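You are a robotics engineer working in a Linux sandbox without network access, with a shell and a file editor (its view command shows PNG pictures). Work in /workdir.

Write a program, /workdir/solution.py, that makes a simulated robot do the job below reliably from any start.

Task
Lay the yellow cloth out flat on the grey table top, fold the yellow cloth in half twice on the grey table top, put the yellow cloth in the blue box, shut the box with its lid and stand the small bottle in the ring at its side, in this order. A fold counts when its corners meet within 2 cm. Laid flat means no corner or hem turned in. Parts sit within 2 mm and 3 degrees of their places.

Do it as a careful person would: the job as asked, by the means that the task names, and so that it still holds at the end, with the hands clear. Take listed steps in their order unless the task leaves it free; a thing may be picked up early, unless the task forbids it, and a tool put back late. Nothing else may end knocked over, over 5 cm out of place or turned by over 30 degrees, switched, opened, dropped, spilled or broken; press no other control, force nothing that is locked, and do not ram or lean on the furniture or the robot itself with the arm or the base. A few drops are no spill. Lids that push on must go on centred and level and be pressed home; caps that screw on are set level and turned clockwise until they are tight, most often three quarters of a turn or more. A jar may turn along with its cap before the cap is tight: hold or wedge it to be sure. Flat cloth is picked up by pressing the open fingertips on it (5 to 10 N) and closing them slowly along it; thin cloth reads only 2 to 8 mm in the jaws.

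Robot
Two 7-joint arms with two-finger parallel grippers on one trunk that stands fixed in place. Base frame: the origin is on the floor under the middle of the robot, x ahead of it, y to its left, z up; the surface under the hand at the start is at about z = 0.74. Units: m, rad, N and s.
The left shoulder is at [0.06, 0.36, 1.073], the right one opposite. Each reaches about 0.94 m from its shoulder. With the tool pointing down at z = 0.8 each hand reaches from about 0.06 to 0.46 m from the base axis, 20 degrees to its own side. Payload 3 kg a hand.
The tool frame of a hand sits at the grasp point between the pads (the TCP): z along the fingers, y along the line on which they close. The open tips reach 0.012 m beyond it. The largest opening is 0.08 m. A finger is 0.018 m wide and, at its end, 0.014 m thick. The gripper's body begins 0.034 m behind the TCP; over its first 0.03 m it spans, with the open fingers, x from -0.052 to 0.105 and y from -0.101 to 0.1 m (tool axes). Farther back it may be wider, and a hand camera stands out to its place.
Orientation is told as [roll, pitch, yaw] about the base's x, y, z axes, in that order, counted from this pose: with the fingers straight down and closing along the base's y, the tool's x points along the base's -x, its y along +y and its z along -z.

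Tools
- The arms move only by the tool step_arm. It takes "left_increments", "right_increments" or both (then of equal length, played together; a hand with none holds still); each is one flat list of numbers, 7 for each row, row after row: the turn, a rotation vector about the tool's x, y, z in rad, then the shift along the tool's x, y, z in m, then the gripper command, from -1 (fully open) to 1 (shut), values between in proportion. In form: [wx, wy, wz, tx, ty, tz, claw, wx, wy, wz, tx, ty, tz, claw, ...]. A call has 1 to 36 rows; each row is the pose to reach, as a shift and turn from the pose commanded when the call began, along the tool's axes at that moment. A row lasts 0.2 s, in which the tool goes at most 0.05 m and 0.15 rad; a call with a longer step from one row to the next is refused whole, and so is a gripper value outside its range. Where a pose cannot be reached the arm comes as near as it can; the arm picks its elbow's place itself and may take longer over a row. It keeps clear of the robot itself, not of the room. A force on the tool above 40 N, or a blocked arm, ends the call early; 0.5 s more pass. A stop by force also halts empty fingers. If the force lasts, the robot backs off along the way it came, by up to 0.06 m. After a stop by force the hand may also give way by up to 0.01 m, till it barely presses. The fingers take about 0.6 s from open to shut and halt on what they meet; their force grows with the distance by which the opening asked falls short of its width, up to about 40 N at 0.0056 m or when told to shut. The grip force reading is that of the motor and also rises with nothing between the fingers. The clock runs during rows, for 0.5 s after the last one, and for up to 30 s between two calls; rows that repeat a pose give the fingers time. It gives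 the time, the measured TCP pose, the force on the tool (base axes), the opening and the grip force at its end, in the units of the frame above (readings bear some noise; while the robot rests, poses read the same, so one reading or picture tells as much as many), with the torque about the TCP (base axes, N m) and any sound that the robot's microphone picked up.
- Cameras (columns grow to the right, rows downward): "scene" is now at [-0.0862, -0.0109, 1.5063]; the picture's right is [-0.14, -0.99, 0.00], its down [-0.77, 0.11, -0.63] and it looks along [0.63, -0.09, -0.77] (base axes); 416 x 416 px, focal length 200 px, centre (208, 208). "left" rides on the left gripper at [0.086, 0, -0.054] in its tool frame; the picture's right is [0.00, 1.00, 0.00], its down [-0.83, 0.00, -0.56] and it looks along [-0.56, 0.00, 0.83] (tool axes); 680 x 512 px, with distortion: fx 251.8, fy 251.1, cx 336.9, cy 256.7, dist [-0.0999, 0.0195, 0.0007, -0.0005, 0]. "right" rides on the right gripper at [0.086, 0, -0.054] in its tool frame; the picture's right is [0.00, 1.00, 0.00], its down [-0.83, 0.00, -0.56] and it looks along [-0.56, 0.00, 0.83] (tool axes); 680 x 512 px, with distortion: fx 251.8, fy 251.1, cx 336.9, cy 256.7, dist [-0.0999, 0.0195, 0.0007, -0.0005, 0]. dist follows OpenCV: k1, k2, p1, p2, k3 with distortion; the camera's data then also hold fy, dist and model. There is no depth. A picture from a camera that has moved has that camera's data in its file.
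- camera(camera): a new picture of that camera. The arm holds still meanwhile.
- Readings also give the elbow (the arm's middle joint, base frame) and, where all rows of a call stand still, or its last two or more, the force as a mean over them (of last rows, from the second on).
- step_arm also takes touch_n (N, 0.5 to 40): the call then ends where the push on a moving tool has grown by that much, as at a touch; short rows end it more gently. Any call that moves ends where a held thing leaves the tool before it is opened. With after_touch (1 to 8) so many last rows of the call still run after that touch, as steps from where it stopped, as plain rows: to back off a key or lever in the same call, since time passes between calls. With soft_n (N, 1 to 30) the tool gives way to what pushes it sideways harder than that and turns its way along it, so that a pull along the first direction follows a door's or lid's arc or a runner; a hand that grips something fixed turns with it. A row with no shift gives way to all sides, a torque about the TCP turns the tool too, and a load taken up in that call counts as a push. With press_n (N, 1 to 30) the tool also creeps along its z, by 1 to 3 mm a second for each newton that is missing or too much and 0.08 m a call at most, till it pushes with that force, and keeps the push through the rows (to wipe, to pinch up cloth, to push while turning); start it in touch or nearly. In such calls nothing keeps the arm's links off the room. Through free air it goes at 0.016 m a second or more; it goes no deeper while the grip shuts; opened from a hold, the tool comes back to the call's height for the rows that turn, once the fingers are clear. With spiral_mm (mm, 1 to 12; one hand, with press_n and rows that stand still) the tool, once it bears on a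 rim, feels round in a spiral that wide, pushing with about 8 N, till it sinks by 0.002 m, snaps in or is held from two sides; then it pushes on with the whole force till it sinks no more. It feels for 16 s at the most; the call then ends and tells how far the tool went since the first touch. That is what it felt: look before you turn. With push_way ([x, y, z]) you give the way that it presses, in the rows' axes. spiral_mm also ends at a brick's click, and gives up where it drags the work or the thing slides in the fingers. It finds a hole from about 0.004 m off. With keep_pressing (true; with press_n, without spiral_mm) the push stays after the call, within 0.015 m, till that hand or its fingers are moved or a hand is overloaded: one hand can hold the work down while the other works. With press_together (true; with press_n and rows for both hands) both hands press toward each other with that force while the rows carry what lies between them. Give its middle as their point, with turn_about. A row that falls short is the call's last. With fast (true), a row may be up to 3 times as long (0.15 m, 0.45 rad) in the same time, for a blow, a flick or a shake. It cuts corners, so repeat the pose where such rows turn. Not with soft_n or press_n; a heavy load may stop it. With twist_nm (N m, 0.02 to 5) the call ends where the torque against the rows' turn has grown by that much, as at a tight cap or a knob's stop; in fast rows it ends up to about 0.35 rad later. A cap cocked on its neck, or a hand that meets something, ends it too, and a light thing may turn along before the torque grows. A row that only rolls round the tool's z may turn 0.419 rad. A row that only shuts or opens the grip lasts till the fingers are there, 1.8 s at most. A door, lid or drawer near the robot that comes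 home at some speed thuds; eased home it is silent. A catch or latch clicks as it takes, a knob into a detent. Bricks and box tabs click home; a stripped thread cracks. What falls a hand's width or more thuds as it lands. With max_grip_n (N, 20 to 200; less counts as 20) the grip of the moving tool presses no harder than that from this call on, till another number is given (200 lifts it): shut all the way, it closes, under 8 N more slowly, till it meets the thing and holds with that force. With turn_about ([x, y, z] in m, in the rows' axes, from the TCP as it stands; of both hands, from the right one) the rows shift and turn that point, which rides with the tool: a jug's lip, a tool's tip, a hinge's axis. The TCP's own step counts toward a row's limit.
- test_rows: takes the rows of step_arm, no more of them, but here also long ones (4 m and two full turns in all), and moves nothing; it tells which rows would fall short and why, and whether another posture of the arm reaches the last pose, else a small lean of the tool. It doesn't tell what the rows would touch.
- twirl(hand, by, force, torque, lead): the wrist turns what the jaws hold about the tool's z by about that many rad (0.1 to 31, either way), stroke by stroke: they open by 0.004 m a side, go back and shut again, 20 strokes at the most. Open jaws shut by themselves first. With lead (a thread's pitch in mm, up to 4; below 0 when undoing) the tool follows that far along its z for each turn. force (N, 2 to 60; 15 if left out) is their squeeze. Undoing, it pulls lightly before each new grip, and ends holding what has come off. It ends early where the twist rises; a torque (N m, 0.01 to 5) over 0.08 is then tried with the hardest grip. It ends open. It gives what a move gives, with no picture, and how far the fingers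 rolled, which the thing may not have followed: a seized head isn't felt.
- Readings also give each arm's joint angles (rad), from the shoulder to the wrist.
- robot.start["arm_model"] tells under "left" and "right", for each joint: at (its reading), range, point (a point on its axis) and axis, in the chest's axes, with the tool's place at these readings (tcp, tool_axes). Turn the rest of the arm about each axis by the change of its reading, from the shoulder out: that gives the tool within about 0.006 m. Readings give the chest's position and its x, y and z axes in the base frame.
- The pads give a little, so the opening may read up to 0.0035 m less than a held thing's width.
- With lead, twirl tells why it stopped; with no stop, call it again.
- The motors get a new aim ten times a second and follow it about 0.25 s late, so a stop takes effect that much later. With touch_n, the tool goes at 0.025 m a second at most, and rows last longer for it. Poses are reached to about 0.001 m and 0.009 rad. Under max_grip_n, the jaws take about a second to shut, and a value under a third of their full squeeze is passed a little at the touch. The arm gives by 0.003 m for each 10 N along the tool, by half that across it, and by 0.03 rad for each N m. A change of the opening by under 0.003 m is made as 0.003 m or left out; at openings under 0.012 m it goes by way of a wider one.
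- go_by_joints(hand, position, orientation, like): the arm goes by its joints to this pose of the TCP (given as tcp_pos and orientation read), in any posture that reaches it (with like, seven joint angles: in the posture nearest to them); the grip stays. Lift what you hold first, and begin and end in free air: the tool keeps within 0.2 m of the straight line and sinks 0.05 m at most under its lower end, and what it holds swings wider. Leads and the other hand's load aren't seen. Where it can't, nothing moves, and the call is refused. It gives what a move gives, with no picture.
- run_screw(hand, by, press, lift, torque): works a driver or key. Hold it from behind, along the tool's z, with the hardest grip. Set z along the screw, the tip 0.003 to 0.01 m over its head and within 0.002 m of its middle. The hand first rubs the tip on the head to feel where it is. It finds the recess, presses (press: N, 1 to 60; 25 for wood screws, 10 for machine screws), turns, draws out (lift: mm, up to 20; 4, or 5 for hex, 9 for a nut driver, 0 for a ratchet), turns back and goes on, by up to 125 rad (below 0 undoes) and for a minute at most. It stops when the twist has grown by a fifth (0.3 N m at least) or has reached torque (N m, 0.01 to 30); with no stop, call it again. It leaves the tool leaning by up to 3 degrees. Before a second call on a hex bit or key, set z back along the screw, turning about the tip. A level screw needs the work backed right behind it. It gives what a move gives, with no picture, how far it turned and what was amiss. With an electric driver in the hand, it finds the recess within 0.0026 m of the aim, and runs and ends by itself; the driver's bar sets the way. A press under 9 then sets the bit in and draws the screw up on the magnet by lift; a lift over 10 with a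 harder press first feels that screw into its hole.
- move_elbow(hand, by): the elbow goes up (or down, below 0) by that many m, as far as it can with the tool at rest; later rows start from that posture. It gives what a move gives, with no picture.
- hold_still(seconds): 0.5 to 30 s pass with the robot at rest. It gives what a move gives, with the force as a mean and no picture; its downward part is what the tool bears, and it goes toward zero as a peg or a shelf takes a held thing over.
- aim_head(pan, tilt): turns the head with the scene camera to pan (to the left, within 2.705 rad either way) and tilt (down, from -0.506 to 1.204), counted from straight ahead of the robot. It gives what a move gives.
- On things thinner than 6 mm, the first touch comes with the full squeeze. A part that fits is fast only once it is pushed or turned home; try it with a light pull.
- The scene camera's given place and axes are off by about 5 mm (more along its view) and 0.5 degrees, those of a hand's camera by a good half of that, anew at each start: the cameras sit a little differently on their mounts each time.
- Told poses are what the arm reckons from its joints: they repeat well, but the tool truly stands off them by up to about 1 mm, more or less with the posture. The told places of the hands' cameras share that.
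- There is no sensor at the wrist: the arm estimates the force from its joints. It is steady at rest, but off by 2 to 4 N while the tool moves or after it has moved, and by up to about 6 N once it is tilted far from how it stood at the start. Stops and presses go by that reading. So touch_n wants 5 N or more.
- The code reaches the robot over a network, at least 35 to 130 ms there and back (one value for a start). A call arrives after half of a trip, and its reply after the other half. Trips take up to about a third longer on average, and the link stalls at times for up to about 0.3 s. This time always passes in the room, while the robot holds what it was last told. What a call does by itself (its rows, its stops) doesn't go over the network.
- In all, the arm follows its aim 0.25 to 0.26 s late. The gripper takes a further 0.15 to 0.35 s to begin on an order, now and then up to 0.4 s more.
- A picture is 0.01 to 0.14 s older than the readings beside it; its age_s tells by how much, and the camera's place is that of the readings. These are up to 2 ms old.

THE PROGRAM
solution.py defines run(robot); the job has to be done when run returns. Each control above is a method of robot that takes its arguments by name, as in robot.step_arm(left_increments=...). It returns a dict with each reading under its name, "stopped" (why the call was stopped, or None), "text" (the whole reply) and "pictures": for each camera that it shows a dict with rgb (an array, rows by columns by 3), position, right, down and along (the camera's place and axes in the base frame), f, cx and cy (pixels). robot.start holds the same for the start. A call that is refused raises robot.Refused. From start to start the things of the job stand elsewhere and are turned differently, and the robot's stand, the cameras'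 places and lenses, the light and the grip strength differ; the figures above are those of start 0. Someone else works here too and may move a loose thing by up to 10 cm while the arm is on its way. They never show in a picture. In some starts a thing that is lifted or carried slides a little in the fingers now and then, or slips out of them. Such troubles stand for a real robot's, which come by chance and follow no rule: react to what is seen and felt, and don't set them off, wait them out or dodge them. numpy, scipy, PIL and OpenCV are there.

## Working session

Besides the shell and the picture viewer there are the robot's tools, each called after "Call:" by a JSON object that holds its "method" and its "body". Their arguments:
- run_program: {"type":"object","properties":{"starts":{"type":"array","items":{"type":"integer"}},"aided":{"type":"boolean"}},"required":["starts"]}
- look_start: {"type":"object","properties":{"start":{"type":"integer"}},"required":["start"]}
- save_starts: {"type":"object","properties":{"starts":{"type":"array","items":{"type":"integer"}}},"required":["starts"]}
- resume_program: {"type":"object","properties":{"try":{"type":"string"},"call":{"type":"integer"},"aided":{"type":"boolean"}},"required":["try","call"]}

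Start 0 reads:
clock: 0.0
left_tcp_pos: [0.4815, -0.0533, 1.0326]
left_orientation: [0.0, 0.0, 0.0]
left_contact_force: [0.0, 0.0, 0.0]
left_ft_torque: [0.0, 0.0, 0.0]
left_grip_width: 0.08
left_grip_force: 0.1
left_joint angles: [0.777, 0.162, 0.0, 1.962, 0.0, 1.018, 0.775]
left_elbow: [0.155, 0.267, 1.371]
right_tcp_pos: [0.386, -0.5241, 1.0693]
right_orientation: [0.0, 0.0, -0.002]
right_contact_force: [0.0, 0.0, 0.0]
right_ft_torque: [0.0, 0.0, 0.0]
right_grip_width: 0.08
right_grip_force: 0.1
right_joint angles: [-0.463, -0.571, -0.005, 2.628, -0.003, 1.084, -0.463]
right_elbow: [-0.0309, -0.315, 1.3832]
chest position: [0.0001, -0.0001, 1.073]
chest axes: [[1.0, 0.0004, 0.0], [-0.0004, 1.0, 0.0], [0.0, 0.0, 1.0]]
head pan, tilt: [-0.14, 0.887]
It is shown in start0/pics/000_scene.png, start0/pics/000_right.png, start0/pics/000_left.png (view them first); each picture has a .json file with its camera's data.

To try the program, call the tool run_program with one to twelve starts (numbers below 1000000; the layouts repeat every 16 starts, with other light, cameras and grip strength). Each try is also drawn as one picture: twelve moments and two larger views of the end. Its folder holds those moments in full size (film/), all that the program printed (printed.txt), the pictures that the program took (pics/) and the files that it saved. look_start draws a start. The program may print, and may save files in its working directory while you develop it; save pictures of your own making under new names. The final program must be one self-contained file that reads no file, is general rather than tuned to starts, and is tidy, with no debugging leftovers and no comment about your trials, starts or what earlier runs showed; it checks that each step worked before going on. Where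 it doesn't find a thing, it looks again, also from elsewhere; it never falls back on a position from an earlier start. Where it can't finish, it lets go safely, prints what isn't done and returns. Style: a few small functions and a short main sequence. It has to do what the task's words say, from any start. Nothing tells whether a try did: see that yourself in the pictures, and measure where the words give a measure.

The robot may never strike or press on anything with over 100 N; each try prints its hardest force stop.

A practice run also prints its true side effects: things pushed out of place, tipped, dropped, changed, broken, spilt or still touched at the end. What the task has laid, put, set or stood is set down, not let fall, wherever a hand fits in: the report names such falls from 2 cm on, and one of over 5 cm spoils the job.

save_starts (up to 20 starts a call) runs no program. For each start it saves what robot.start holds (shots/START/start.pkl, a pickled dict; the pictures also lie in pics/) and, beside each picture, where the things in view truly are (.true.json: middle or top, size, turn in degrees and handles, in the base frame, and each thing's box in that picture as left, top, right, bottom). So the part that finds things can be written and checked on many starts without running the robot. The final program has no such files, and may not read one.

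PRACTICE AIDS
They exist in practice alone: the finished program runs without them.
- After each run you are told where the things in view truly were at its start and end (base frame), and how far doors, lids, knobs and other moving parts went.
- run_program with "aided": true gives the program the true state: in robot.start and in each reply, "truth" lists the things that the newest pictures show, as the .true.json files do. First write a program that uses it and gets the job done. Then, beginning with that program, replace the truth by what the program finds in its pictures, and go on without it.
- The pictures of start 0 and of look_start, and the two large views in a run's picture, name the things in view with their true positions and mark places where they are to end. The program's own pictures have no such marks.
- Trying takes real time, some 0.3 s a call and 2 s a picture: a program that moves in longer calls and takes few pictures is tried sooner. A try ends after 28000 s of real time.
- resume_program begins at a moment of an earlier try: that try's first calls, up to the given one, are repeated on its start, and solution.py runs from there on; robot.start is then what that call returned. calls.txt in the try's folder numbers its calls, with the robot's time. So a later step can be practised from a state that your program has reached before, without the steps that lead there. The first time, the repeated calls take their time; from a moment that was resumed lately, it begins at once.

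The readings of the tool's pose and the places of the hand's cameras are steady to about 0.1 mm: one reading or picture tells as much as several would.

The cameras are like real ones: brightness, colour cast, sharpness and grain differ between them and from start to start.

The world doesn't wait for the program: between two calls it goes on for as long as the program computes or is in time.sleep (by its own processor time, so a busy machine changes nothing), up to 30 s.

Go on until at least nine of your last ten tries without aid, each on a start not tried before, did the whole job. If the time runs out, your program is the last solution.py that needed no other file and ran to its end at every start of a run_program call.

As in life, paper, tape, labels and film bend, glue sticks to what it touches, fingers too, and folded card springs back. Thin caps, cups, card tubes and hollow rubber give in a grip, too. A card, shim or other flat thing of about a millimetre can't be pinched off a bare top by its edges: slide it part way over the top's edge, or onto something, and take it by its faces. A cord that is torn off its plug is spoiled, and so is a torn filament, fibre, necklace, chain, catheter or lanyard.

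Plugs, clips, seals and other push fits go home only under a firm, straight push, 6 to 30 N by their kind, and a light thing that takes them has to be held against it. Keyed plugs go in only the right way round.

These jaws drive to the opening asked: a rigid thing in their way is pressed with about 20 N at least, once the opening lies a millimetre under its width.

```bash
cd /workdir; ls -laR . | head -50; cat start0/pics/*.json; nproc; free -g; python3 -V
```

```text
.:
total 16
drwxr-xr-x  4 agent agent 4096 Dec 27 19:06 .
drwxr-xr-x 22 root  root  4096 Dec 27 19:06 ..
drwxr-xr-x  2 agent agent 4096 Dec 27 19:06 pics
drwxr-xr-x  3 agent agent 4096 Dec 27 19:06 start0

./pics:
total 8
drwxr-xr-x 2 agent agent 4096 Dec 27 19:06 .
drwxr-xr-x 4 agent agent 4096 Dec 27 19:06 ..

./start0:
total 12
drwxr-xr-x 3 agent agent 4096 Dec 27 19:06 .
drwxr-xr-x 4 agent agent 4096 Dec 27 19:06 ..
drwxr-xr-x 2 agent agent 4096 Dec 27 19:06 pics

./start0/pics:
total 1132
drwxr-xr-x 2 agent agent   4096 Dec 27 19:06 .
drwxr-xr-x 3 agent agent   4096 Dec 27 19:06 ..
-rw-r--r-- 1 agent agent    275 Jan  1  1970 000_left.json
-rw-r--r-- 1 agent agent 475548 Jan  1  1970 000_left.png
-rw-r--r-- 1 agent agent    277 Jan  1  1970 000_right.json
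-rw-r--r-- 1 agent agent 421963 Jan  1  1970 000_right.png
-rw-r--r-- 1 agent agent    200 Jan  1  1970 000_scene.json
-rw-r--r-- 1 agent agent 230841 Jan  1  1970 000_scene.png
{"position": [0.3953, -0.0535, 1.0866], "right": [0.0015, 1.0, -0.0008], "down": [0.828, -0.0008, 0.5608], "along": [0.5608, -0.0015, -0.828], "f": 251.8, "cx": 336.9, "cy": 256.7, "fy": 251.1, "dist": [-0.0999, 0.0195, 0.0007, -0.0005, 0], "model": "radial", "age_s": 0.095}{"position": [0.3001, -0.5247, 1.1236], "right": [0.0025, 1.0, -0.0008], "down": [0.8278, -0.0016, 0.5611], "along": [0.5611, -0.0021, -0.8278], "f": 251.8, "cx": 336.9, "cy": 256.7, "fy": 251.1, "dist": [-0.0999, 0.0195, 0.0007, -0.0005, 0], "model": "radial", "age_s": 0.103}{"position": [-0.0862, -0.0109, 1.5063], "right": [-0.1384, -0.9904, 0.0], "down": [-0.7675, 0.1072, -0.6321], "along": [0.626, -0.0875, -0.7749], "f": 200.4, "cx": 208.0, "cy": 208.0, "age_s": 0.114}2
               total        used        free      shared  buff/cache   available
Mem:               3           0           3           0           0           3
Swap:              0           0           0
Python 3.13.15
```

View /workdir/start0/pics/000_scene.png

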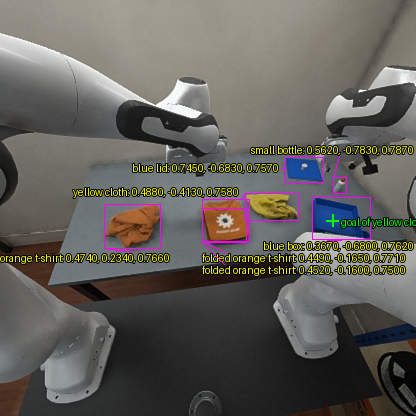

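View /workdir/start0/pics/000_right.png

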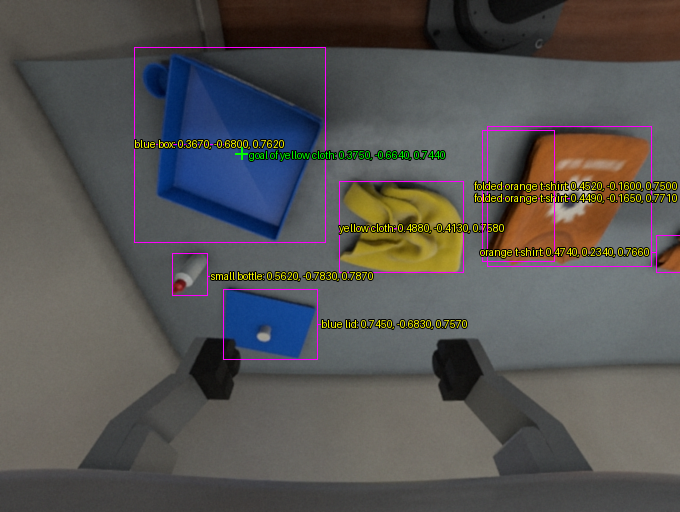

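View /workdir/start0/pics/000_left.png

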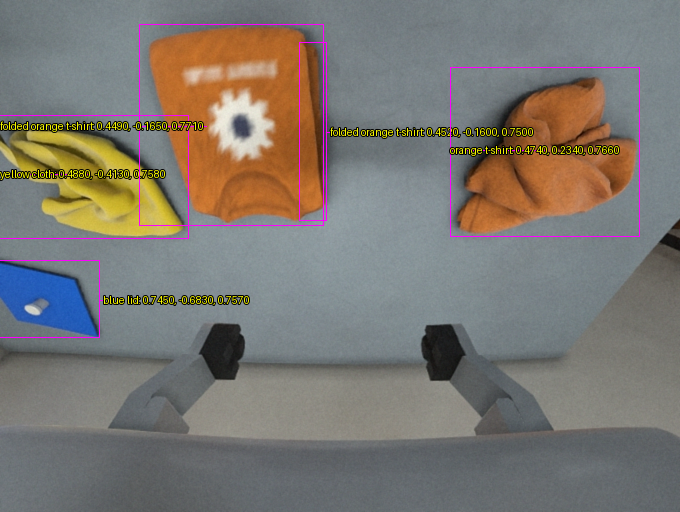

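Call:
{"method": "save_starts", "body": {"starts": [0,1,2,3,4,5,6,7,8,9,10,11,12,13,14,15]}}

```text
shots/0: start.pkl, pics/000_scene.true.json, pics/000_right.true.json, pics/000_left.true.json
shots/1: start.pkl, pics/000_scene.true.json, pics/000_right.true.json, pics/000_left.true.json
shots/2: start.pkl, pics/000_scene.true.json, pics/000_right.true.json, pics/000_left.true.json
shots/3: start.pkl, pics/000_scene.true.json, pics/000_right.true.json, pics/000_left.true.json
shots/4: start.pkl, pics/000_scene.true.json, pics/000_right.true.json, pics/000_left.true.json
shots/5: start.pkl, pics/000_scene.true.json, pics/000_right.true.json, pics/000_left.true.json
shots/6: start.pkl, pics/000_scene.true.json, pics/000_right.true.json, pics/000_left.true.json
shots/7: start.pkl, pics/000_scene.true.json, pics/000_right.true.json, pics/000_left.true.json
shots/8: start.pkl, pics/000_scene.true.json, pics/000_right.true.json, pics/000_left.true.json
shots/9: start.pkl, pics/000_scene.true.json, pics/000_right.true.json, pics/000_left.true.json
shots/10: start.pkl, pics/000_scene.true.json, pics/000_right.true.json, pics/000_left.true.json
shots/11: start.pkl, pics/000_scene.true.json, pics/000_right.true.json, pics/000_left.true.json
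shots/12: start.pkl, pics/000_scene.true.json, pics/000_right.true.json, pics/000_left.true.json
shots/13: start.pkl, pics/000_scene.true.json, pics/000_right.true.json, pics/000_left.true.json
shots/14: start.pkl, pics/000_scene.true.json, pics/000_right.true.json, pics/000_left.true.json
shots/15: start.pkl, pics/000_scene.true.json, pics/000_right.true.json, pics/000_left.true.json
```

```bash
cd /workdir; ls -R shots/0; cat shots/0/pics/000_right.true.json; echo; cat shots/0/pics/000_scene.true.json; python3 -c "
import pickle
d=pickle.load(open('shots/0/start.pkl','rb'))
for k,v in d.items():
    if k=='pictures':
        for c,p in v.items(): print(c,{a:(b.shape if hasattr(b,'shape') else b) for a,b in p.items()})
    else: print(k,repr(v))
"; pip list 2>/dev/null
```

```text
shots/0:
pics
start.pkl

shots/0/pics:
000_left.json
000_left.png
000_left.true.json
000_right.json
000_right.png
000_right.true.json
000_scene.json
000_scene.png
000_scene.true.json
{"time_s": 0.0, "things": [{"name": "yellow cloth", "centre": [0.488, -0.413, 0.758], "corners": [[0.411, -0.499, 0.762], [0.557, -0.521, 0.744], [0.572, -0.298, 0.745], [0.466, -0.328, 0.755]], "top_z": 0.801, "own_corners": [[0.465, -0.422, 0.743], [0.411, -0.499, 0.762], [0.557, -0.521, 0.744], [0.579, -0.337, 0.743]], "lies_open": 0.39, "box": [339, 181, 463, 272]}, {"name": "grey table top", "top": [0.597, -0.203, 0.74], "size": [1.477, 0.69], "yaw": 90.0}, {"name": "cloth box", "top": [0.375, -0.664, 0.744], "size": [0.18, 0.18], "yaw": -115.0}, {"name": "blue box", "centre": [0.367, -0.68, 0.762], "size": [0.223, 0.186, 0.045], "yaw": -115.0, "tilt": 0, "foot_top_z": [0.74, 0.785], "box": [134, 47, 325, 242]}, {"name": "blue lid", "centre": [0.745, -0.683, 0.757], "size": [0.186, 0.186, 0.034], "yaw": -16.0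, "tilt": 0, "foot_top_z": [0.74, 0.774], "box": [223, 289, 317, 359]}, {"name": "small bottle", "centre": [0.562, -0.783, 0.787], "size": [0.03, 0.03, 0.094], "yaw": 96.0, "tilt": 0, "foot_top_z": [0.74, 0.834], "box": [172, 253, 207, 295]}, {"name": "folded orange t-shirt", "centre": [0.449, -0.165, 0.771], "size": [0.189, 0.229, 0.021], "yaw": -89.0, "tilt": 0, "foot_top_z": [0.758, 0.783], "box": [487, 126, 651, 266]}, {"name": "folded orange t-shirt", "centre": [0.452, -0.16, 0.75], "size": [0.189, 0.229, 0.021], "yaw": -91.0, "tilt": 0, "foot_top_z": [0.738, 0.762], "box": [482, 130, 554, 261]}, {"name": "orange t-shirt", "centre": [0.474, 0.234, 0.766], "corners": [[0.363, 0.269, 0.745], [0.412, 0.155, 0.771], [0.573, 0.143, 0.747], [0.508, 0.344, 0.748]], "top_z": 0.813, "own_corners": [[0.492, 0.227, 0.741], [0.458, 0.285, 0.741], [0.436, 0.321, 0.745], [0.54, 0.161, 0.741]], "lies_open": 0.24, "neck": [0.474, 0.349, 0.741], "box": [656, 235, 681, 272]}]}
{"time_s": 0.0, "things": [{"name": "yellow cloth", "centre": [0.488, -0.413, 0.758], "corners": [[0.411, -0.499, 0.762], [0.557, -0.521, 0.744], [0.572, -0.298, 0.745], [0.466, -0.328, 0.755]], "top_z": 0.801, "own_corners": [[0.465, -0.422, 0.743], [0.411, -0.499, 0.762], [0.557, -0.521, 0.744], [0.579, -0.337, 0.743]], "lies_open": 0.39, "box": [245, 193, 298, 220]}, {"name": "grey table top", "top": [0.597, -0.203, 0.74], "size": [1.477, 0.69], "yaw": 90.0}, {"name": "cloth box", "top": [0.375, -0.664, 0.744], "size": [0.18, 0.18], "yaw": -115.0}, {"name": "blue box", "centre": [0.367, -0.68, 0.762], "size": [0.223, 0.186, 0.045], "yaw": -115.0, "tilt": 0, "foot_top_z": [0.74, 0.785], "box": [312, 197, 370, 239]}, {"name": "blue lid", "centre": [0.745, -0.683, 0.757], "size": [0.186, 0.186, 0.034], "yaw": -16.0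, "tilt": 0, "foot_top_z": [0.74, 0.774], "box": [285, 157, 323, 182]}, {"name": "small bottle", "centre": [0.562, -0.783, 0.787], "size": [0.03, 0.03, 0.094], "yaw": 96.0, "tilt": 0, "foot_top_z": [0.74, 0.834], "box": [333, 177, 346, 193]}, {"name": "folded orange t-shirt", "centre": [0.449, -0.165, 0.771], "size": [0.189, 0.229, 0.021], "yaw": -89.0, "tilt": 0, "foot_top_z": [0.758, 0.783], "box": [202, 199, 249, 241]}, {"name": "folded orange t-shirt", "centre": [0.452, -0.16, 0.75], "size": [0.189, 0.229, 0.021], "yaw": -91.0, "tilt": 0, "foot_top_z": [0.738, 0.762], "box": [202, 208, 246, 242]}, {"name": "orange t-shirt", "centre": [0.474, 0.234, 0.766], "corners": [[0.363, 0.269, 0.745], [0.412, 0.155, 0.771], [0.573, 0.143, 0.747], [0.508, 0.344, 0.748]], "top_z": 0.813, "own_corners": [[0.492, 0.227, 0.741], [0.458, 0.285, 0.741], [0.436, 0.321, 0.745], [0.54, 0.161, 0.741]], "lies_open": 0.24, "neck": [0.474, 0.349, 0.741], "box": [104, 204, 160, 248]}]}stopped None
text 'clock: 0.0\nleft_tcp_pos: [0.4815, -0.0533, 1.0326]\nleft_orientation: [0.0, 0.0, 0.0]\nleft_contact_force: [0.0, 0.0, 0.0]\nleft_ft_torque: [0.0, 0.0, 0.0]\nleft_grip_width: 0.08\nleft_grip_force: 0.1\nleft_joint angles: [0.777, 0.162, 0.0, 1.962, 0.0, 1.018, 0.775]\nleft_elbow: [0.155, 0.267, 1.371]\nright_tcp_pos: [0.386, -0.5241, 1.0693]\nright_orientation: [0.0, 0.0, -0.002]\nright_contact_force: [0.0, 0.0, 0.0]\nright_ft_torque: [0.0, 0.0, 0.0]\nright_grip_width: 0.08\nright_grip_force: 0.1\nright_joint angles: [-0.463, -0.571, -0.005, 2.628, -0.003, 1.084, -0.463]\nright_elbow: [-0.0309, -0.315, 1.3832]\nchest position: [0.0001, -0.0001, 1.073]\nchest axes: [[1.0, 0.0004, 0.0], [-0.0004, 1.0, 0.0], [0.0, 0.0, 1.0]]\nhead pan, tilt: [-0.14, 0.887]'
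clock 0.0
left_tcp_pos [0.4815, -0.0533, 1.0326]
left_orientation [0.0, 0.0, 0.0]
left_contact_force [0.0, 0.0, 0.0]
left_ft_torque [0.0, 0.0, 0.0]
left_grip_width 0.08
left_grip_force 0.1
left_joint angles [0.777, 0.162, 0.0, 1.962, 0.0, 1.018, 0.775]
left_elbow [0.155, 0.267, 1.371]
right_tcp_pos [0.386, -0.5241, 1.0693]
right_orientation [0.0, 0.0, -0.002]
right_contact_force [0.0, 0.0, 0.0]
right_ft_torque [0.0, 0.0, 0.0]
right_grip_width 0.08
right_grip_force 0.1
right_joint angles [-0.463, -0.571, -0.005, 2.628, -0.003, 1.084, -0.463]
right_elbow [-0.0309, -0.315, 1.3832]
chest position [0.0001, -0.0001, 1.073]
chest axes [[1.0, 0.0004, 0.0], [-0.0004, 1.0, 0.0], [0.0, 0.0, 1.0]]
head pan, tilt [-0.14, 0.887]
scene {'position': (3,), 'right': (3,), 'down': (3,), 'along': (3,), 'f': 200.4, 'cx': 208.0, 'cy': 208.0, 'age_s': 0.114, 'rgb': (416, 416, 3)}
right {'position': (3,), 'right': (3,), 'down': (3,), 'along': (3,), 'f': 251.8, 'cx': 336.9, 'cy': 256.7, 'fy': 251.1, 'dist': (5,), 'model': 'radial', 'age_s': 0.103, 'rgb': (512, 680, 3)}
left {'position': (3,), 'right': (3,), 'down': (3,), 'along': (3,), 'f': 251.8, 'cx': 336.9, 'cy': 256.7, 'fy': 251.1, 'dist': (5,), 'model': 'radial', 'age_s': 0.095, 'rgb': (512, 680, 3)}
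arm_model {'left': {'at': [0.77667, 0.16284, -0.0007, 1.96175, 0.00035, 1.017, 0.77475], 'range': [[-2.86234, 2.86234], [-1.72788, 1.72788], [-2.86234, 2.86234], [0.10472, 3.03687], [-2.86234, 2.86234], [-0.57596, 3.12414], [-3.64774, 2.07694]], 'point': [[0.06, 0.36, 0.0], [0.06, 0.36, 0.0], [0.0966, 0.3241, 0.3118], [0.1547, 0.2671, 0.2984], [0.4187, 0.0079, 0.1666], [0.4187, 0.0079, 0.1666], [0.4815, -0.0537, 0.0596]], 'axis': [[0.0, 0.0, -1.0], [0.7009, 0.7132, 0.0], [-0.1157, 0.1137, -0.9868], [0.7005, 0.7137, 0.0001], [-0.607, 0.5957, 0.526], [0.7003, 0.7138, -0.0002], [0.0003, 0.0, 1.0]], 'slides': [False, False, False, False, False, False, False], 'tcp': [0.4815, -0.0537, -0.0404], 'tool_axes': [[-1.0, 0.001, 0.0003], [0.001, 1.0, 0.0], [-0.0003, 0.0, -1.0]]}, 'right': {'at': [-0.46181, -0.5709, -0.00489, 2.62916, -0.00297, 1.08333, -0.46304], 'range': [[-2.86234, 2.86234], [-1.72788, 1.72788], [-2.86234, 2.86234], [0.10472, 3.03687], [-2.86234, 2.86234], [-0.57596, 3.12414], [-3.64774, 2.07694]], 'point': [[0.06, -0.36, 0.0], [0.06, -0.36, 0.0], [-0.0929, -0.2839, 0.2659], [-0.0309, -0.3152, 0.3105], [0.3068, -0.4848, 0.2035], [0.3068, -0.4848, 0.2035], [0.3855, -0.5242, 0.0965]], 'axis': [[0.0, 0.0, 1.0], [0.4456, 0.8952, 0.0], [-0.4838, 0.2408, 0.8414], [0.4493, 0.8934, 0.0027], [0.7899, -0.3959, -0.4683], [0.4481, 0.894, 0.0], [0.0001, 0.0, -1.0]], 'slides': [False, False, False, False, False, False, False], 'tcp': [0.3855, -0.5242, -0.0035], 'tool_axes': [[-1.0, 0.0016, -0.0001], [0.0016, 1.0, 0.0], [0.0001, 0.0, -1.0]]}}
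```

```bash
cd /workdir; python3 -c "
import json,pickle,numpy as np
from PIL import Image
for s in range(16):
    th={}
    for c in ['scene','left','right']:
        for i,t in enumerate(json.load(open(f'shots/{s}/pics/000_{c}.true.json'))['things']):
            th.setdefault((t['name'],str(t.get('centre',t.get('top')))),t)
    d=pickle.load(open(f'shots/{s}/start.pkl','rb'))
    print('==',s,d['left_tcp_pos'],d['right_tcp_pos'],d['head pan, tilt'],d['chest position'])
    for (n,_),t in th.items():
        print('  ',n,t.get('centre',t.get('top')),t.get('size',''),t.get('yaw',''),t.get('lies_open',''),t.get('own_corners','') if 'yellow' in n else '')
for k in range(2):
    W=Image.new('RGB',(416*4,416*2))
    for i in range(8):
        W.paste(Image.open(f'shots/{k*8+i}/pics/000_scene.png'),(416*(i%4),416*(i//4)))
    W.save(f'/tmp/m{k}.png')
"; python3 -c "import cv2,scipy,numpy;print(cv2.__version__,scipy.__version__,numpy.__version__)"; python3 -c "import mujoco"; python3 -c "import matplotlib"; which gcc g++ cc
```

```text
== 0 [0.4815, -0.0533, 1.0326] [0.386, -0.5241, 1.0693] [-0.14, 0.887] [0.0001, -0.0001, 1.073]
   yellow cloth [0.488, -0.413, 0.758]   0.39 [[0.465, -0.422, 0.743], [0.411, -0.499, 0.762], [0.557, -0.521, 0.744], [0.579, -0.337, 0.743]]
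   grey table top [0.597, -0.203, 0.74] [1.477, 0.69] 90.0  
   cloth box [0.375, -0.664, 0.744] [0.18, 0.18] -115.0  
   blue box [0.367, -0.68, 0.762] [0.223, 0.186, 0.045] -115.0  
   blue lid [0.745, -0.683, 0.757] [0.186, 0.186, 0.034] -16.0  
   small bottle [0.562, -0.783, 0.787] [0.03, 0.03, 0.094] 96.0  
   folded orange t-shirt [0.449, -0.165, 0.771] [0.189, 0.229, 0.021] -89.0  
   folded orange t-shirt [0.452, -0.16, 0.75] [0.189, 0.229, 0.021] -91.0  
   orange t-shirt [0.474, 0.234, 0.766]   0.24 
== 1 [0.4085, -0.0415, 1.0677] [0.3936, -0.5774, 1.068] [-0.127, 0.969] [-0.0001, 0.0, 1.0731]
   yellow cloth [0.488, -0.363, 0.758]   0.39 [[0.465, -0.372, 0.743], [0.411, -0.449, 0.762], [0.557, -0.471, 0.744], [0.579, -0.287, 0.743]]
   grey table top [0.597, -0.153, 0.74] [1.477, 0.69] 90.0  
   cloth box [0.382, -0.667, 0.744] [0.18, 0.18] -94.0  
   blue box [0.381, -0.685, 0.762] [0.223, 0.186, 0.045] -94.0  
   blue lid [0.738, -0.51, 0.757] [0.186, 0.186, 0.034] 63.0  
   small bottle [0.55, -0.825, 0.787] [0.03, 0.03, 0.094] -90.0  
   folded orange t-shirt [0.449, -0.115, 0.771] [0.189, 0.229, 0.021] -89.0  
   folded orange t-shirt [0.452, -0.11, 0.75] [0.189, 0.229, 0.021] -91.0  
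== 2 [0.482, -0.0568, 0.9949] [0.422, -0.4889, 1.0741] [-0.072, 0.726] [-0.0001, 0.0001, 1.073]
   yellow cloth [0.575, -0.395, 0.758]   0.37 [[0.554, -0.398, 0.743], [0.521, -0.511, 0.746], [0.656, -0.467, 0.744], [0.679, -0.354, 0.743]]
   grey table top [0.647, -0.153, 0.74] [1.477, 0.69] 90.0  
   cloth box [0.423, -0.613, 0.744] [0.18, 0.18] -88.0  
   blue box [0.423, -0.631, 0.762] [0.223, 0.186, 0.045] -88.0  
   blue lid [0.817, -0.675, 0.757] [0.186, 0.186, 0.034] 21.0  
   small bottle [0.567, -0.757, 0.787] [0.03, 0.03, 0.094] 131.0  
   folded orange t-shirt [0.499, -0.115, 0.771] [0.189, 0.229, 0.021] -89.0  
   folded orange t-shirt [0.502, -0.11, 0.75] [0.189, 0.229, 0.021] -91.0  
   orange t-shirt [0.524, 0.284, 0.766]   0.24 
== 3 [0.478, -0.0809, 1.0697] [0.1928, -0.7586, 1.066] [-0.068, 0.946] [0.0, -0.0001, 1.0729]
   yellow cloth [0.538, -0.363, 0.758]   0.39 [[0.515, -0.372, 0.743], [0.461, -0.449, 0.762], [0.607, -0.471, 0.744], [0.629, -0.287, 0.743]]
   grey table top [0.647, -0.153, 0.74] [1.477, 0.69] 90.0  
   cloth box [0.438, -0.69, 0.744] [0.18, 0.18] 82.0  
   blue box [0.44, -0.671, 0.762] [0.223, 0.186, 0.045] 82.0  
   blue lid [0.754, -0.641, 0.757] [0.186, 0.186, 0.034] -69.0  
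   small bottle [0.646, -0.792, 0.787] [0.03, 0.03, 0.094] -4.0  
   folded orange t-shirt [0.499, -0.115, 0.771] [0.189, 0.229, 0.021] -89.0  
   folded orange t-shirt [0.502, -0.11, 0.75] [0.189, 0.229, 0.021] -91.0  
   filament spool [-0.17, -0.723, 0.881] [0.2, 0.19, 0.066] -112.0  
== 4 [0.5251, -0.0058, 1.0243] [0.3561, -0.4905, 1.0607] [-0.086, 0.887] [-0.0001, 0.0001, 1.073]
   yellow cloth [0.488, -0.363, 0.758]   0.39 [[0.465, -0.372, 0.743], [0.411, -0.449, 0.762], [0.557, -0.471, 0.744], [0.579, -0.287, 0.743]]
   grey table top [0.597, -0.153, 0.74] [1.477, 0.69] 90.0  
   cloth box [0.375, -0.588, 0.744] [0.18, 0.18] -82.0  
   blue box [0.377, -0.606, 0.762] [0.223, 0.186, 0.045] -82.0  
   blue lid [0.612, -0.602, 0.757] [0.186, 0.186, 0.034] 88.0  
   small bottle [0.464, -0.783, 0.787] [0.03, 0.03, 0.094] -41.0  
   folded orange t-shirt [0.449, -0.115, 0.771] [0.189, 0.229, 0.021] -89.0  
   folded orange t-shirt [0.452, -0.11, 0.75] [0.189, 0.229, 0.021] -91.0  
   orange t-shirt [0.474, 0.284, 0.766]   0.24 
== 5 [0.5425, -0.028, 1.0028] [0.1927, -0.7585, 0.9833] [-0.105, 0.883] [-0.0, -0.0001, 1.073]
   yellow cloth [0.549, -0.379, 0.756]   0.4 [[0.525, -0.385, 0.742], [0.553, -0.503, 0.746], [0.616, -0.476, 0.744], [0.629, -0.308, 0.743]]
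   grey table top [0.647, -0.153, 0.74] [1.477, 0.69] 90.0  
   cloth box [0.404, -0.668, 0.744] [0.18, 0.18] -94.0  
   blue box [0.403, -0.686, 0.762] [0.223, 0.186, 0.045] -94.0  
   blue lid [0.726, -0.623, 0.757] [0.186, 0.186, 0.034] 92.0  
   small bottle [0.581, -0.8, 0.787] [0.03, 0.03, 0.094] 46.0  
   folded orange t-shirt [0.499, -0.115, 0.771] [0.189, 0.229, 0.021] -89.0  
   folded orange t-shirt [0.502, -0.11, 0.75] [0.189, 0.229, 0.021] -91.0  
   orange t-shirt [0.524, 0.284, 0.766]   0.24 
== 6 [0.5435, -0.0123, 1.0499] [0.1926, -0.7579, 1.0138] [-0.082, 0.956] [0.0001, 0.0, 1.073]
   yellow cloth [0.561, -0.359, 0.755]   0.43 [[0.536, -0.366, 0.742], [0.566, -0.482, 0.744], [0.647, -0.455, 0.743], [0.639, -0.285, 0.743]]
   grey table top [0.647, -0.153, 0.74] [1.477, 0.69] 90.0  
   cloth box [0.421, -0.675, 0.744] [0.18, 0.18] -91.0  
   blue box [0.42, -0.693, 0.762] [0.223, 0.186, 0.045] -91.0  
   blue lid [0.723, -0.606, 0.757] [0.186, 0.186, 0.034] 79.0  
   small bottle [0.581, -0.799, 0.787] [0.03, 0.03, 0.094] -104.0  
   folded orange t-shirt [0.499, -0.115, 0.771] [0.189, 0.229, 0.021] -89.0  
   folded orange t-shirt [0.502, -0.11, 0.75] [0.189, 0.229, 0.021] -91.0  
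   filament spool [-0.17, -0.723, 0.881] [0.2, 0.19, 0.066] -112.0  
   orange t-shirt [0.524, 0.284, 0.766]   0.24 
== 7 [0.4826, -0.0411, 0.9993] [0.0688, -0.7801, 1.0218] [-0.129, 1.016] [-0.0001, 0.0, 1.0728]
   yellow cloth [0.542, -0.427, 0.755]   0.46 [[0.513, -0.442, 0.743], [0.546, -0.55, 0.745], [0.654, -0.518, 0.743], [0.613, -0.342, 0.743]]
   grey table top [0.597, -0.203, 0.74] [1.477, 0.69] 90.0  
   cloth box [0.365, -0.699, 0.744] [0.18, 0.18] -85.0  
   blue box [0.367, -0.717, 0.762] [0.223, 0.186, 0.045] -85.0  
   blue lid [0.641, -0.644, 0.757] [0.186, 0.186, 0.034] -12.0  
   small bottle [0.575, -0.817, 0.787] [0.03, 0.03, 0.094] 84.0  
   folded orange t-shirt [0.449, -0.165, 0.771] [0.189, 0.229, 0.021] -89.0  
   folded orange t-shirt [0.452, -0.16, 0.75] [0.189, 0.229, 0.021] -91.0  
   orange t-shirt [0.474, 0.234, 0.766]   0.24 
== 8 [0.5371, -0.0286, 1.0721] [0.1926, -0.7584, 0.9956] [-0.003, 0.864] [0.0001, -0.0001, 1.0731]
   yellow cloth [0.511, -0.365, 0.758]   0.37 [[0.486, -0.365, 0.743], [0.488, -0.493, 0.746], [0.536, -0.462, 0.763], [0.599, -0.304, 0.743]]
   grey table top [0.647, -0.153, 0.74] [1.477, 0.69] 90.0  
   cloth box [0.462, -0.658, 0.744] [0.18, 0.18] 132.0  
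   blue box [0.45, -0.644, 0.762] [0.223, 0.186, 0.045] 132.0  
   blue lid [0.833, -0.705, 0.757] [0.186, 0.186, 0.034] -79.0  
   small bottle [0.651, -0.712, 0.787] [0.03, 0.03, 0.094] -26.0  
   folded orange t-shirt [0.499, -0.115, 0.771] [0.189, 0.229, 0.021] -89.0  
   folded orange t-shirt [0.502, -0.11, 0.75] [0.189, 0.229, 0.021] -91.0  
   orange t-shirt [0.524, 0.284, 0.766]   0.24 
== 9 [0.4053, -0.0637, 1.0815] [0.1927, -0.7584, 1.0643] [-0.077, 1.037] [-0.0002, -0.0, 1.0729]
   yellow cloth [0.488, -0.363, 0.758]   0.39 [[0.465, -0.372, 0.743], [0.411, -0.449, 0.762], [0.557, -0.471, 0.744], [0.579, -0.287, 0.743]]
   grey table top [0.597, -0.153, 0.74] [1.477, 0.69] 90.0  
   cloth box [0.392, -0.692, 0.744] [0.18, 0.18] -88.0  
   blue box [0.392, -0.71, 0.762] [0.223, 0.186, 0.045] -88.0  
   blue lid [0.755, -0.495, 0.757] [0.186, 0.186, 0.034] -115.0  
   small bottle [0.655, -0.713, 0.787] [0.03, 0.03, 0.094] -141.0  
   folded orange t-shirt [0.449, -0.115, 0.771] [0.189, 0.229, 0.021] -89.0  
   folded orange t-shirt [0.452, -0.11, 0.75] [0.189, 0.229, 0.021] -91.0  
== 10 [0.4788, -0.0777, 0.9909] [0.3638, -0.504, 1.0672] [-0.094, 0.869] [-0.0, 0.0, 1.073]
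   yellow cloth [0.596, -0.358, 0.758]   0.39 [[0.572, -0.369, 0.742], [0.519, -0.45, 0.768], [0.665, -0.46, 0.743], [0.684, -0.279, 0.743]]
   grey table top [0.647, -0.153, 0.74] [1.477, 0.69] 90.0  
   cloth box [0.41, -0.735, 0.744] [0.18, 0.18] -97.0  
   blue box [0.408, -0.753, 0.762] [0.223, 0.186, 0.045] -97.0  
   blue lid [0.773, -0.619, 0.757] [0.186, 0.186, 0.034] 19.0  
   small bottle [0.559, -0.732, 0.787] [0.03, 0.03, 0.094] 6.0  
   folded orange t-shirt [0.499, -0.115, 0.771] [0.189, 0.229, 0.021] -89.0  
   folded orange t-shirt [0.502, -0.11, 0.75] [0.189, 0.229, 0.021] -91.0  
   orange t-shirt [0.524, 0.284, 0.766]   0.24 
== 11 [0.4821, -0.0553, 0.992] [0.0689, -0.7798, 0.9877] [-0.155, 1.035] [-0.0, 0.0001, 1.073]
   yellow cloth [0.515, -0.414, 0.756]   0.42 [[0.49, -0.421, 0.742], [0.518, -0.537, 0.744], [0.591, -0.512, 0.743], [0.595, -0.34, 0.743]]
   grey table top [0.597, -0.153, 0.74] [1.477, 0.69] 90.0  
   cloth box [0.373, -0.67, 0.744] [0.18, 0.18] -90.0  
   blue box [0.373, -0.689, 0.762] [0.223, 0.186, 0.045] -90.0  
   blue lid [0.637, -0.72, 0.757] [0.186, 0.186, 0.034] -139.0  
   small bottle [0.359, -0.841, 0.787] [0.03, 0.03, 0.094] -95.0  
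   folded orange t-shirt [0.449, -0.115, 0.771] [0.189, 0.229, 0.021] -89.0  
   folded orange t-shirt [0.452, -0.11, 0.75] [0.189, 0.229, 0.021] -91.0  
   orange t-shirt [0.474, 0.284, 0.766]   0.24 
== 12 [0.48, -0.0687, 0.9955] [0.3678, -0.5624, 1.069] [-0.059, 0.857] [-0.0, 0.0, 1.073]
   yellow cloth [0.563, -0.373, 0.756]   0.41 [[0.538, -0.378, 0.742], [0.55, -0.5, 0.745], [0.629, -0.478, 0.743], [0.65, -0.287, 0.743]]
   grey table top [0.647, -0.153, 0.74] [1.477, 0.69] 90.0  
   cloth box [0.484, -0.71, 0.744] [0.18, 0.18] -89.0  
   blue box [0.484, -0.728, 0.762] [0.223, 0.186, 0.045] -89.0  
   blue lid [0.754, -0.56, 0.757] [0.186, 0.186, 0.034] -27.0  
   small bottle [0.685, -0.728, 0.787] [0.03, 0.03, 0.094] -130.0  
   folded orange t-shirt [0.499, -0.115, 0.771] [0.189, 0.229, 0.021] -89.0  
   folded orange t-shirt [0.502, -0.11, 0.75] [0.189, 0.229, 0.021] -91.0  
   orange t-shirt [0.524, 0.284, 0.766]   0.24 
== 13 [0.4054, -0.0626, 1.0585] [0.1925, -0.7575, 1.0518] [-0.065, 0.929] [-0.0001, -0.0, 1.0731]
   yellow cloth [0.457, -0.388, 0.756]   0.41 [[0.441, -0.403, 0.743], [0.465, -0.511, 0.744], [0.531, -0.479, 0.743], [0.537, -0.308, 0.743]]
   grey table top [0.597, -0.153, 0.74] [1.477, 0.69] 90.0  
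   cloth box [0.417, -0.704, 0.744] [0.18, 0.18] -89.0  
   blue box [0.417, -0.723, 0.762] [0.223, 0.186, 0.045] -89.0  
   blue lid [0.752, -0.613, 0.757] [0.186, 0.186, 0.034] 141.0  
   small bottle [0.625, -0.805, 0.787] [0.03, 0.03, 0.094] 152.0  
   folded orange t-shirt [0.449, -0.115, 0.771] [0.189, 0.229, 0.021] -89.0  
   folded orange t-shirt [0.452, -0.11, 0.75] [0.189, 0.229, 0.021] -91.0  
== 14 [0.4805, -0.067, 0.9961] [0.1925, -0.7582, 1.0006] [-0.094, 0.836] [0.0, 0.0001, 1.0732]
   yellow cloth [0.523, -0.395, 0.755]   0.45 [[0.494, -0.409, 0.743], [0.527, -0.517, 0.745], [0.635, -0.485, 0.743], [0.595, -0.309, 0.743]]
   grey table top [0.597, -0.153, 0.74] [1.477, 0.69] 90.0  
   cloth box [0.42, -0.621, 0.744] [0.18, 0.18] -91.0  
   blue box [0.419, -0.639, 0.762] [0.223, 0.186, 0.045] -91.0  
   blue lid [0.683, -0.688, 0.757] [0.186, 0.186, 0.034] 95.0  
   small bottle [0.43, -0.821, 0.787] [0.03, 0.03, 0.094] 77.0  
   folded orange t-shirt [0.449, -0.115, 0.771] [0.189, 0.229, 0.021] -89.0  
   folded orange t-shirt [0.452, -0.111, 0.75] [0.189, 0.229, 0.021] -91.0  
   orange t-shirt [0.474, 0.284, 0.766]   0.24 
== 15 [0.4831, -0.0417, 1.0292] [0.471, -0.5043, 1.0437] [-0.119, 0.737] [0.0001, 0.0, 1.0729]
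   yellow cloth [0.52, -0.421, 0.755]   0.44 [[0.496, -0.432, 0.742], [0.524, -0.547, 0.745], [0.624, -0.51, 0.752], [0.592, -0.339, 0.743]]
   grey table top [0.647, -0.153, 0.74] [1.477, 0.69] 90.0  
   cloth box [0.426, -0.775, 0.744] [0.18, 0.18] -179.0  
   blue box [0.408, -0.775, 0.762] [0.223, 0.186, 0.045] -179.0  
   blue lid [0.643, -0.574, 0.757] [0.186, 0.186, 0.034] -90.0  
   small bottle [0.693, -0.749, 0.787] [0.03, 0.03, 0.094] 85.0  
   folded orange t-shirt [0.499, -0.115, 0.771] [0.189, 0.229, 0.021] -89.0  
   folded orange t-shirt [0.502, -0.111, 0.75] [0.189, 0.229, 0.021] -91.0  
   orange t-shirt [0.524, 0.284, 0.766]   0.24 
4.12.0 1.16.1 2.3.5Traceback (most recent call last):
  File "<string>", line 1, in <module>
    import matplotlib
ModuleNotFoundError: No module named 'matplotlib'
which: no gcc in (/usr/local/sbin:/usr/local/bin:/usr/sbin:/usr/bin:/sbin:/bin)
which: no g++ in (/usr/local/sbin:/usr/local/bin:/usr/sbin:/usr/bin:/sbin:/bin)
which: no cc in (/usr/local/sbin:/usr/local/bin:/usr/sbin:/usr/bin:/sbin:/bin)
```

View /tmp/m0.png

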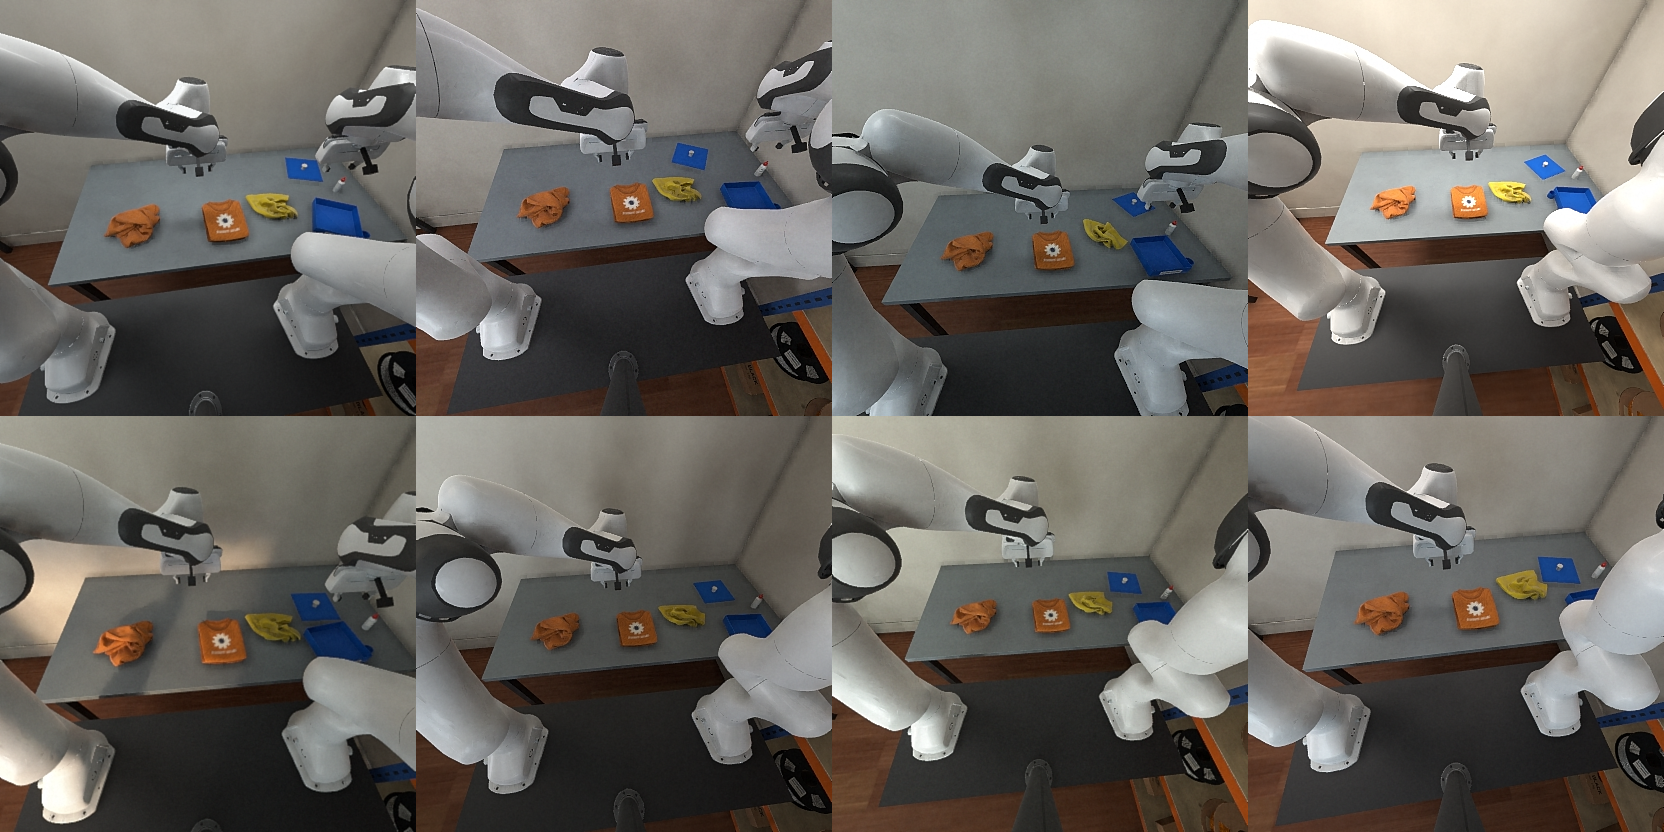

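View /tmp/m1.png

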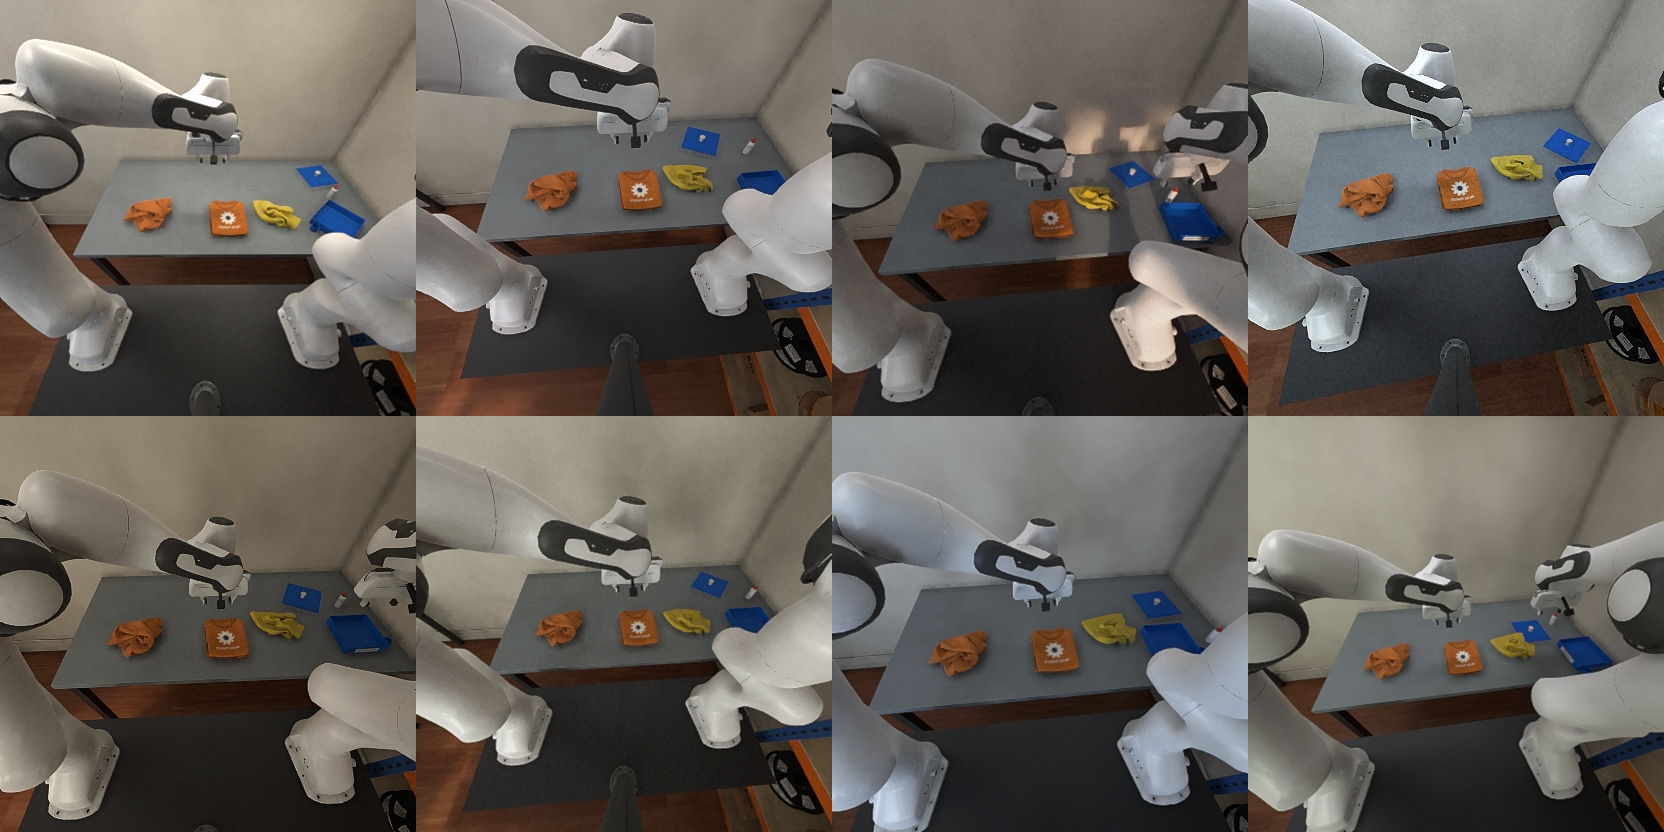

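```bash
cd /workdir; python3 -c "import mujoco; print(mujoco.__version__)"; python3 -c "
import importlib.metadata as m
print(sorted((d.metadata['Name'],d.version) for d in m.distributions()))"
python3 -c "
import json
from PIL import Image
W=Image.new('RGB',(400*4,330*4))
for s in range(16):
    best=None
    for c in ['left','right']:
        for t in json.load(open(f'shots/{s}/pics/000_{c}.true.json'))['things']:
            if t['name']=='yellow cloth':
                b=t['box']; a=(b[2]-b[0])*(b[3]-b[1])*(0.3 if b[0]<=1 or b[2]>=679 else 1)
                if best is None or a>best[0]: best=(a,c,b)
    if best is None: continue
    _,c,b=best
    cx,cy=(b[0]+b[2])//2,(b[1]+b[3])//2
    W.paste(Image.open(f'shots/{s}/pics/000_{c}.png').crop((cx-100,cy-82,cx+100,cy+83)).resize((400,330),Image.BICUBIC),(400*(s%4),330*(s//4)))
W.save('/tmp/m.png')
"
```

```text
3.10.0
[('PyOpenGL', '3.1.10'), ('absl-py', '2.2.2'), ('etils', '1.12.0'), ('fsspec', '2024.12.0'), ('glfw', '2.10.0'), ('importlib_resources', '6.4.4'), ('mujoco', '3.10.0'), ('numpy', '2.3.5'), ('opencv-python-headless', '4.12.0.88'), ('pillow', '12.3.0'), ('scipy', '1.16.1'), ('typing_extensions', '4.15.0'), ('zipp', '3.21.0')]
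```

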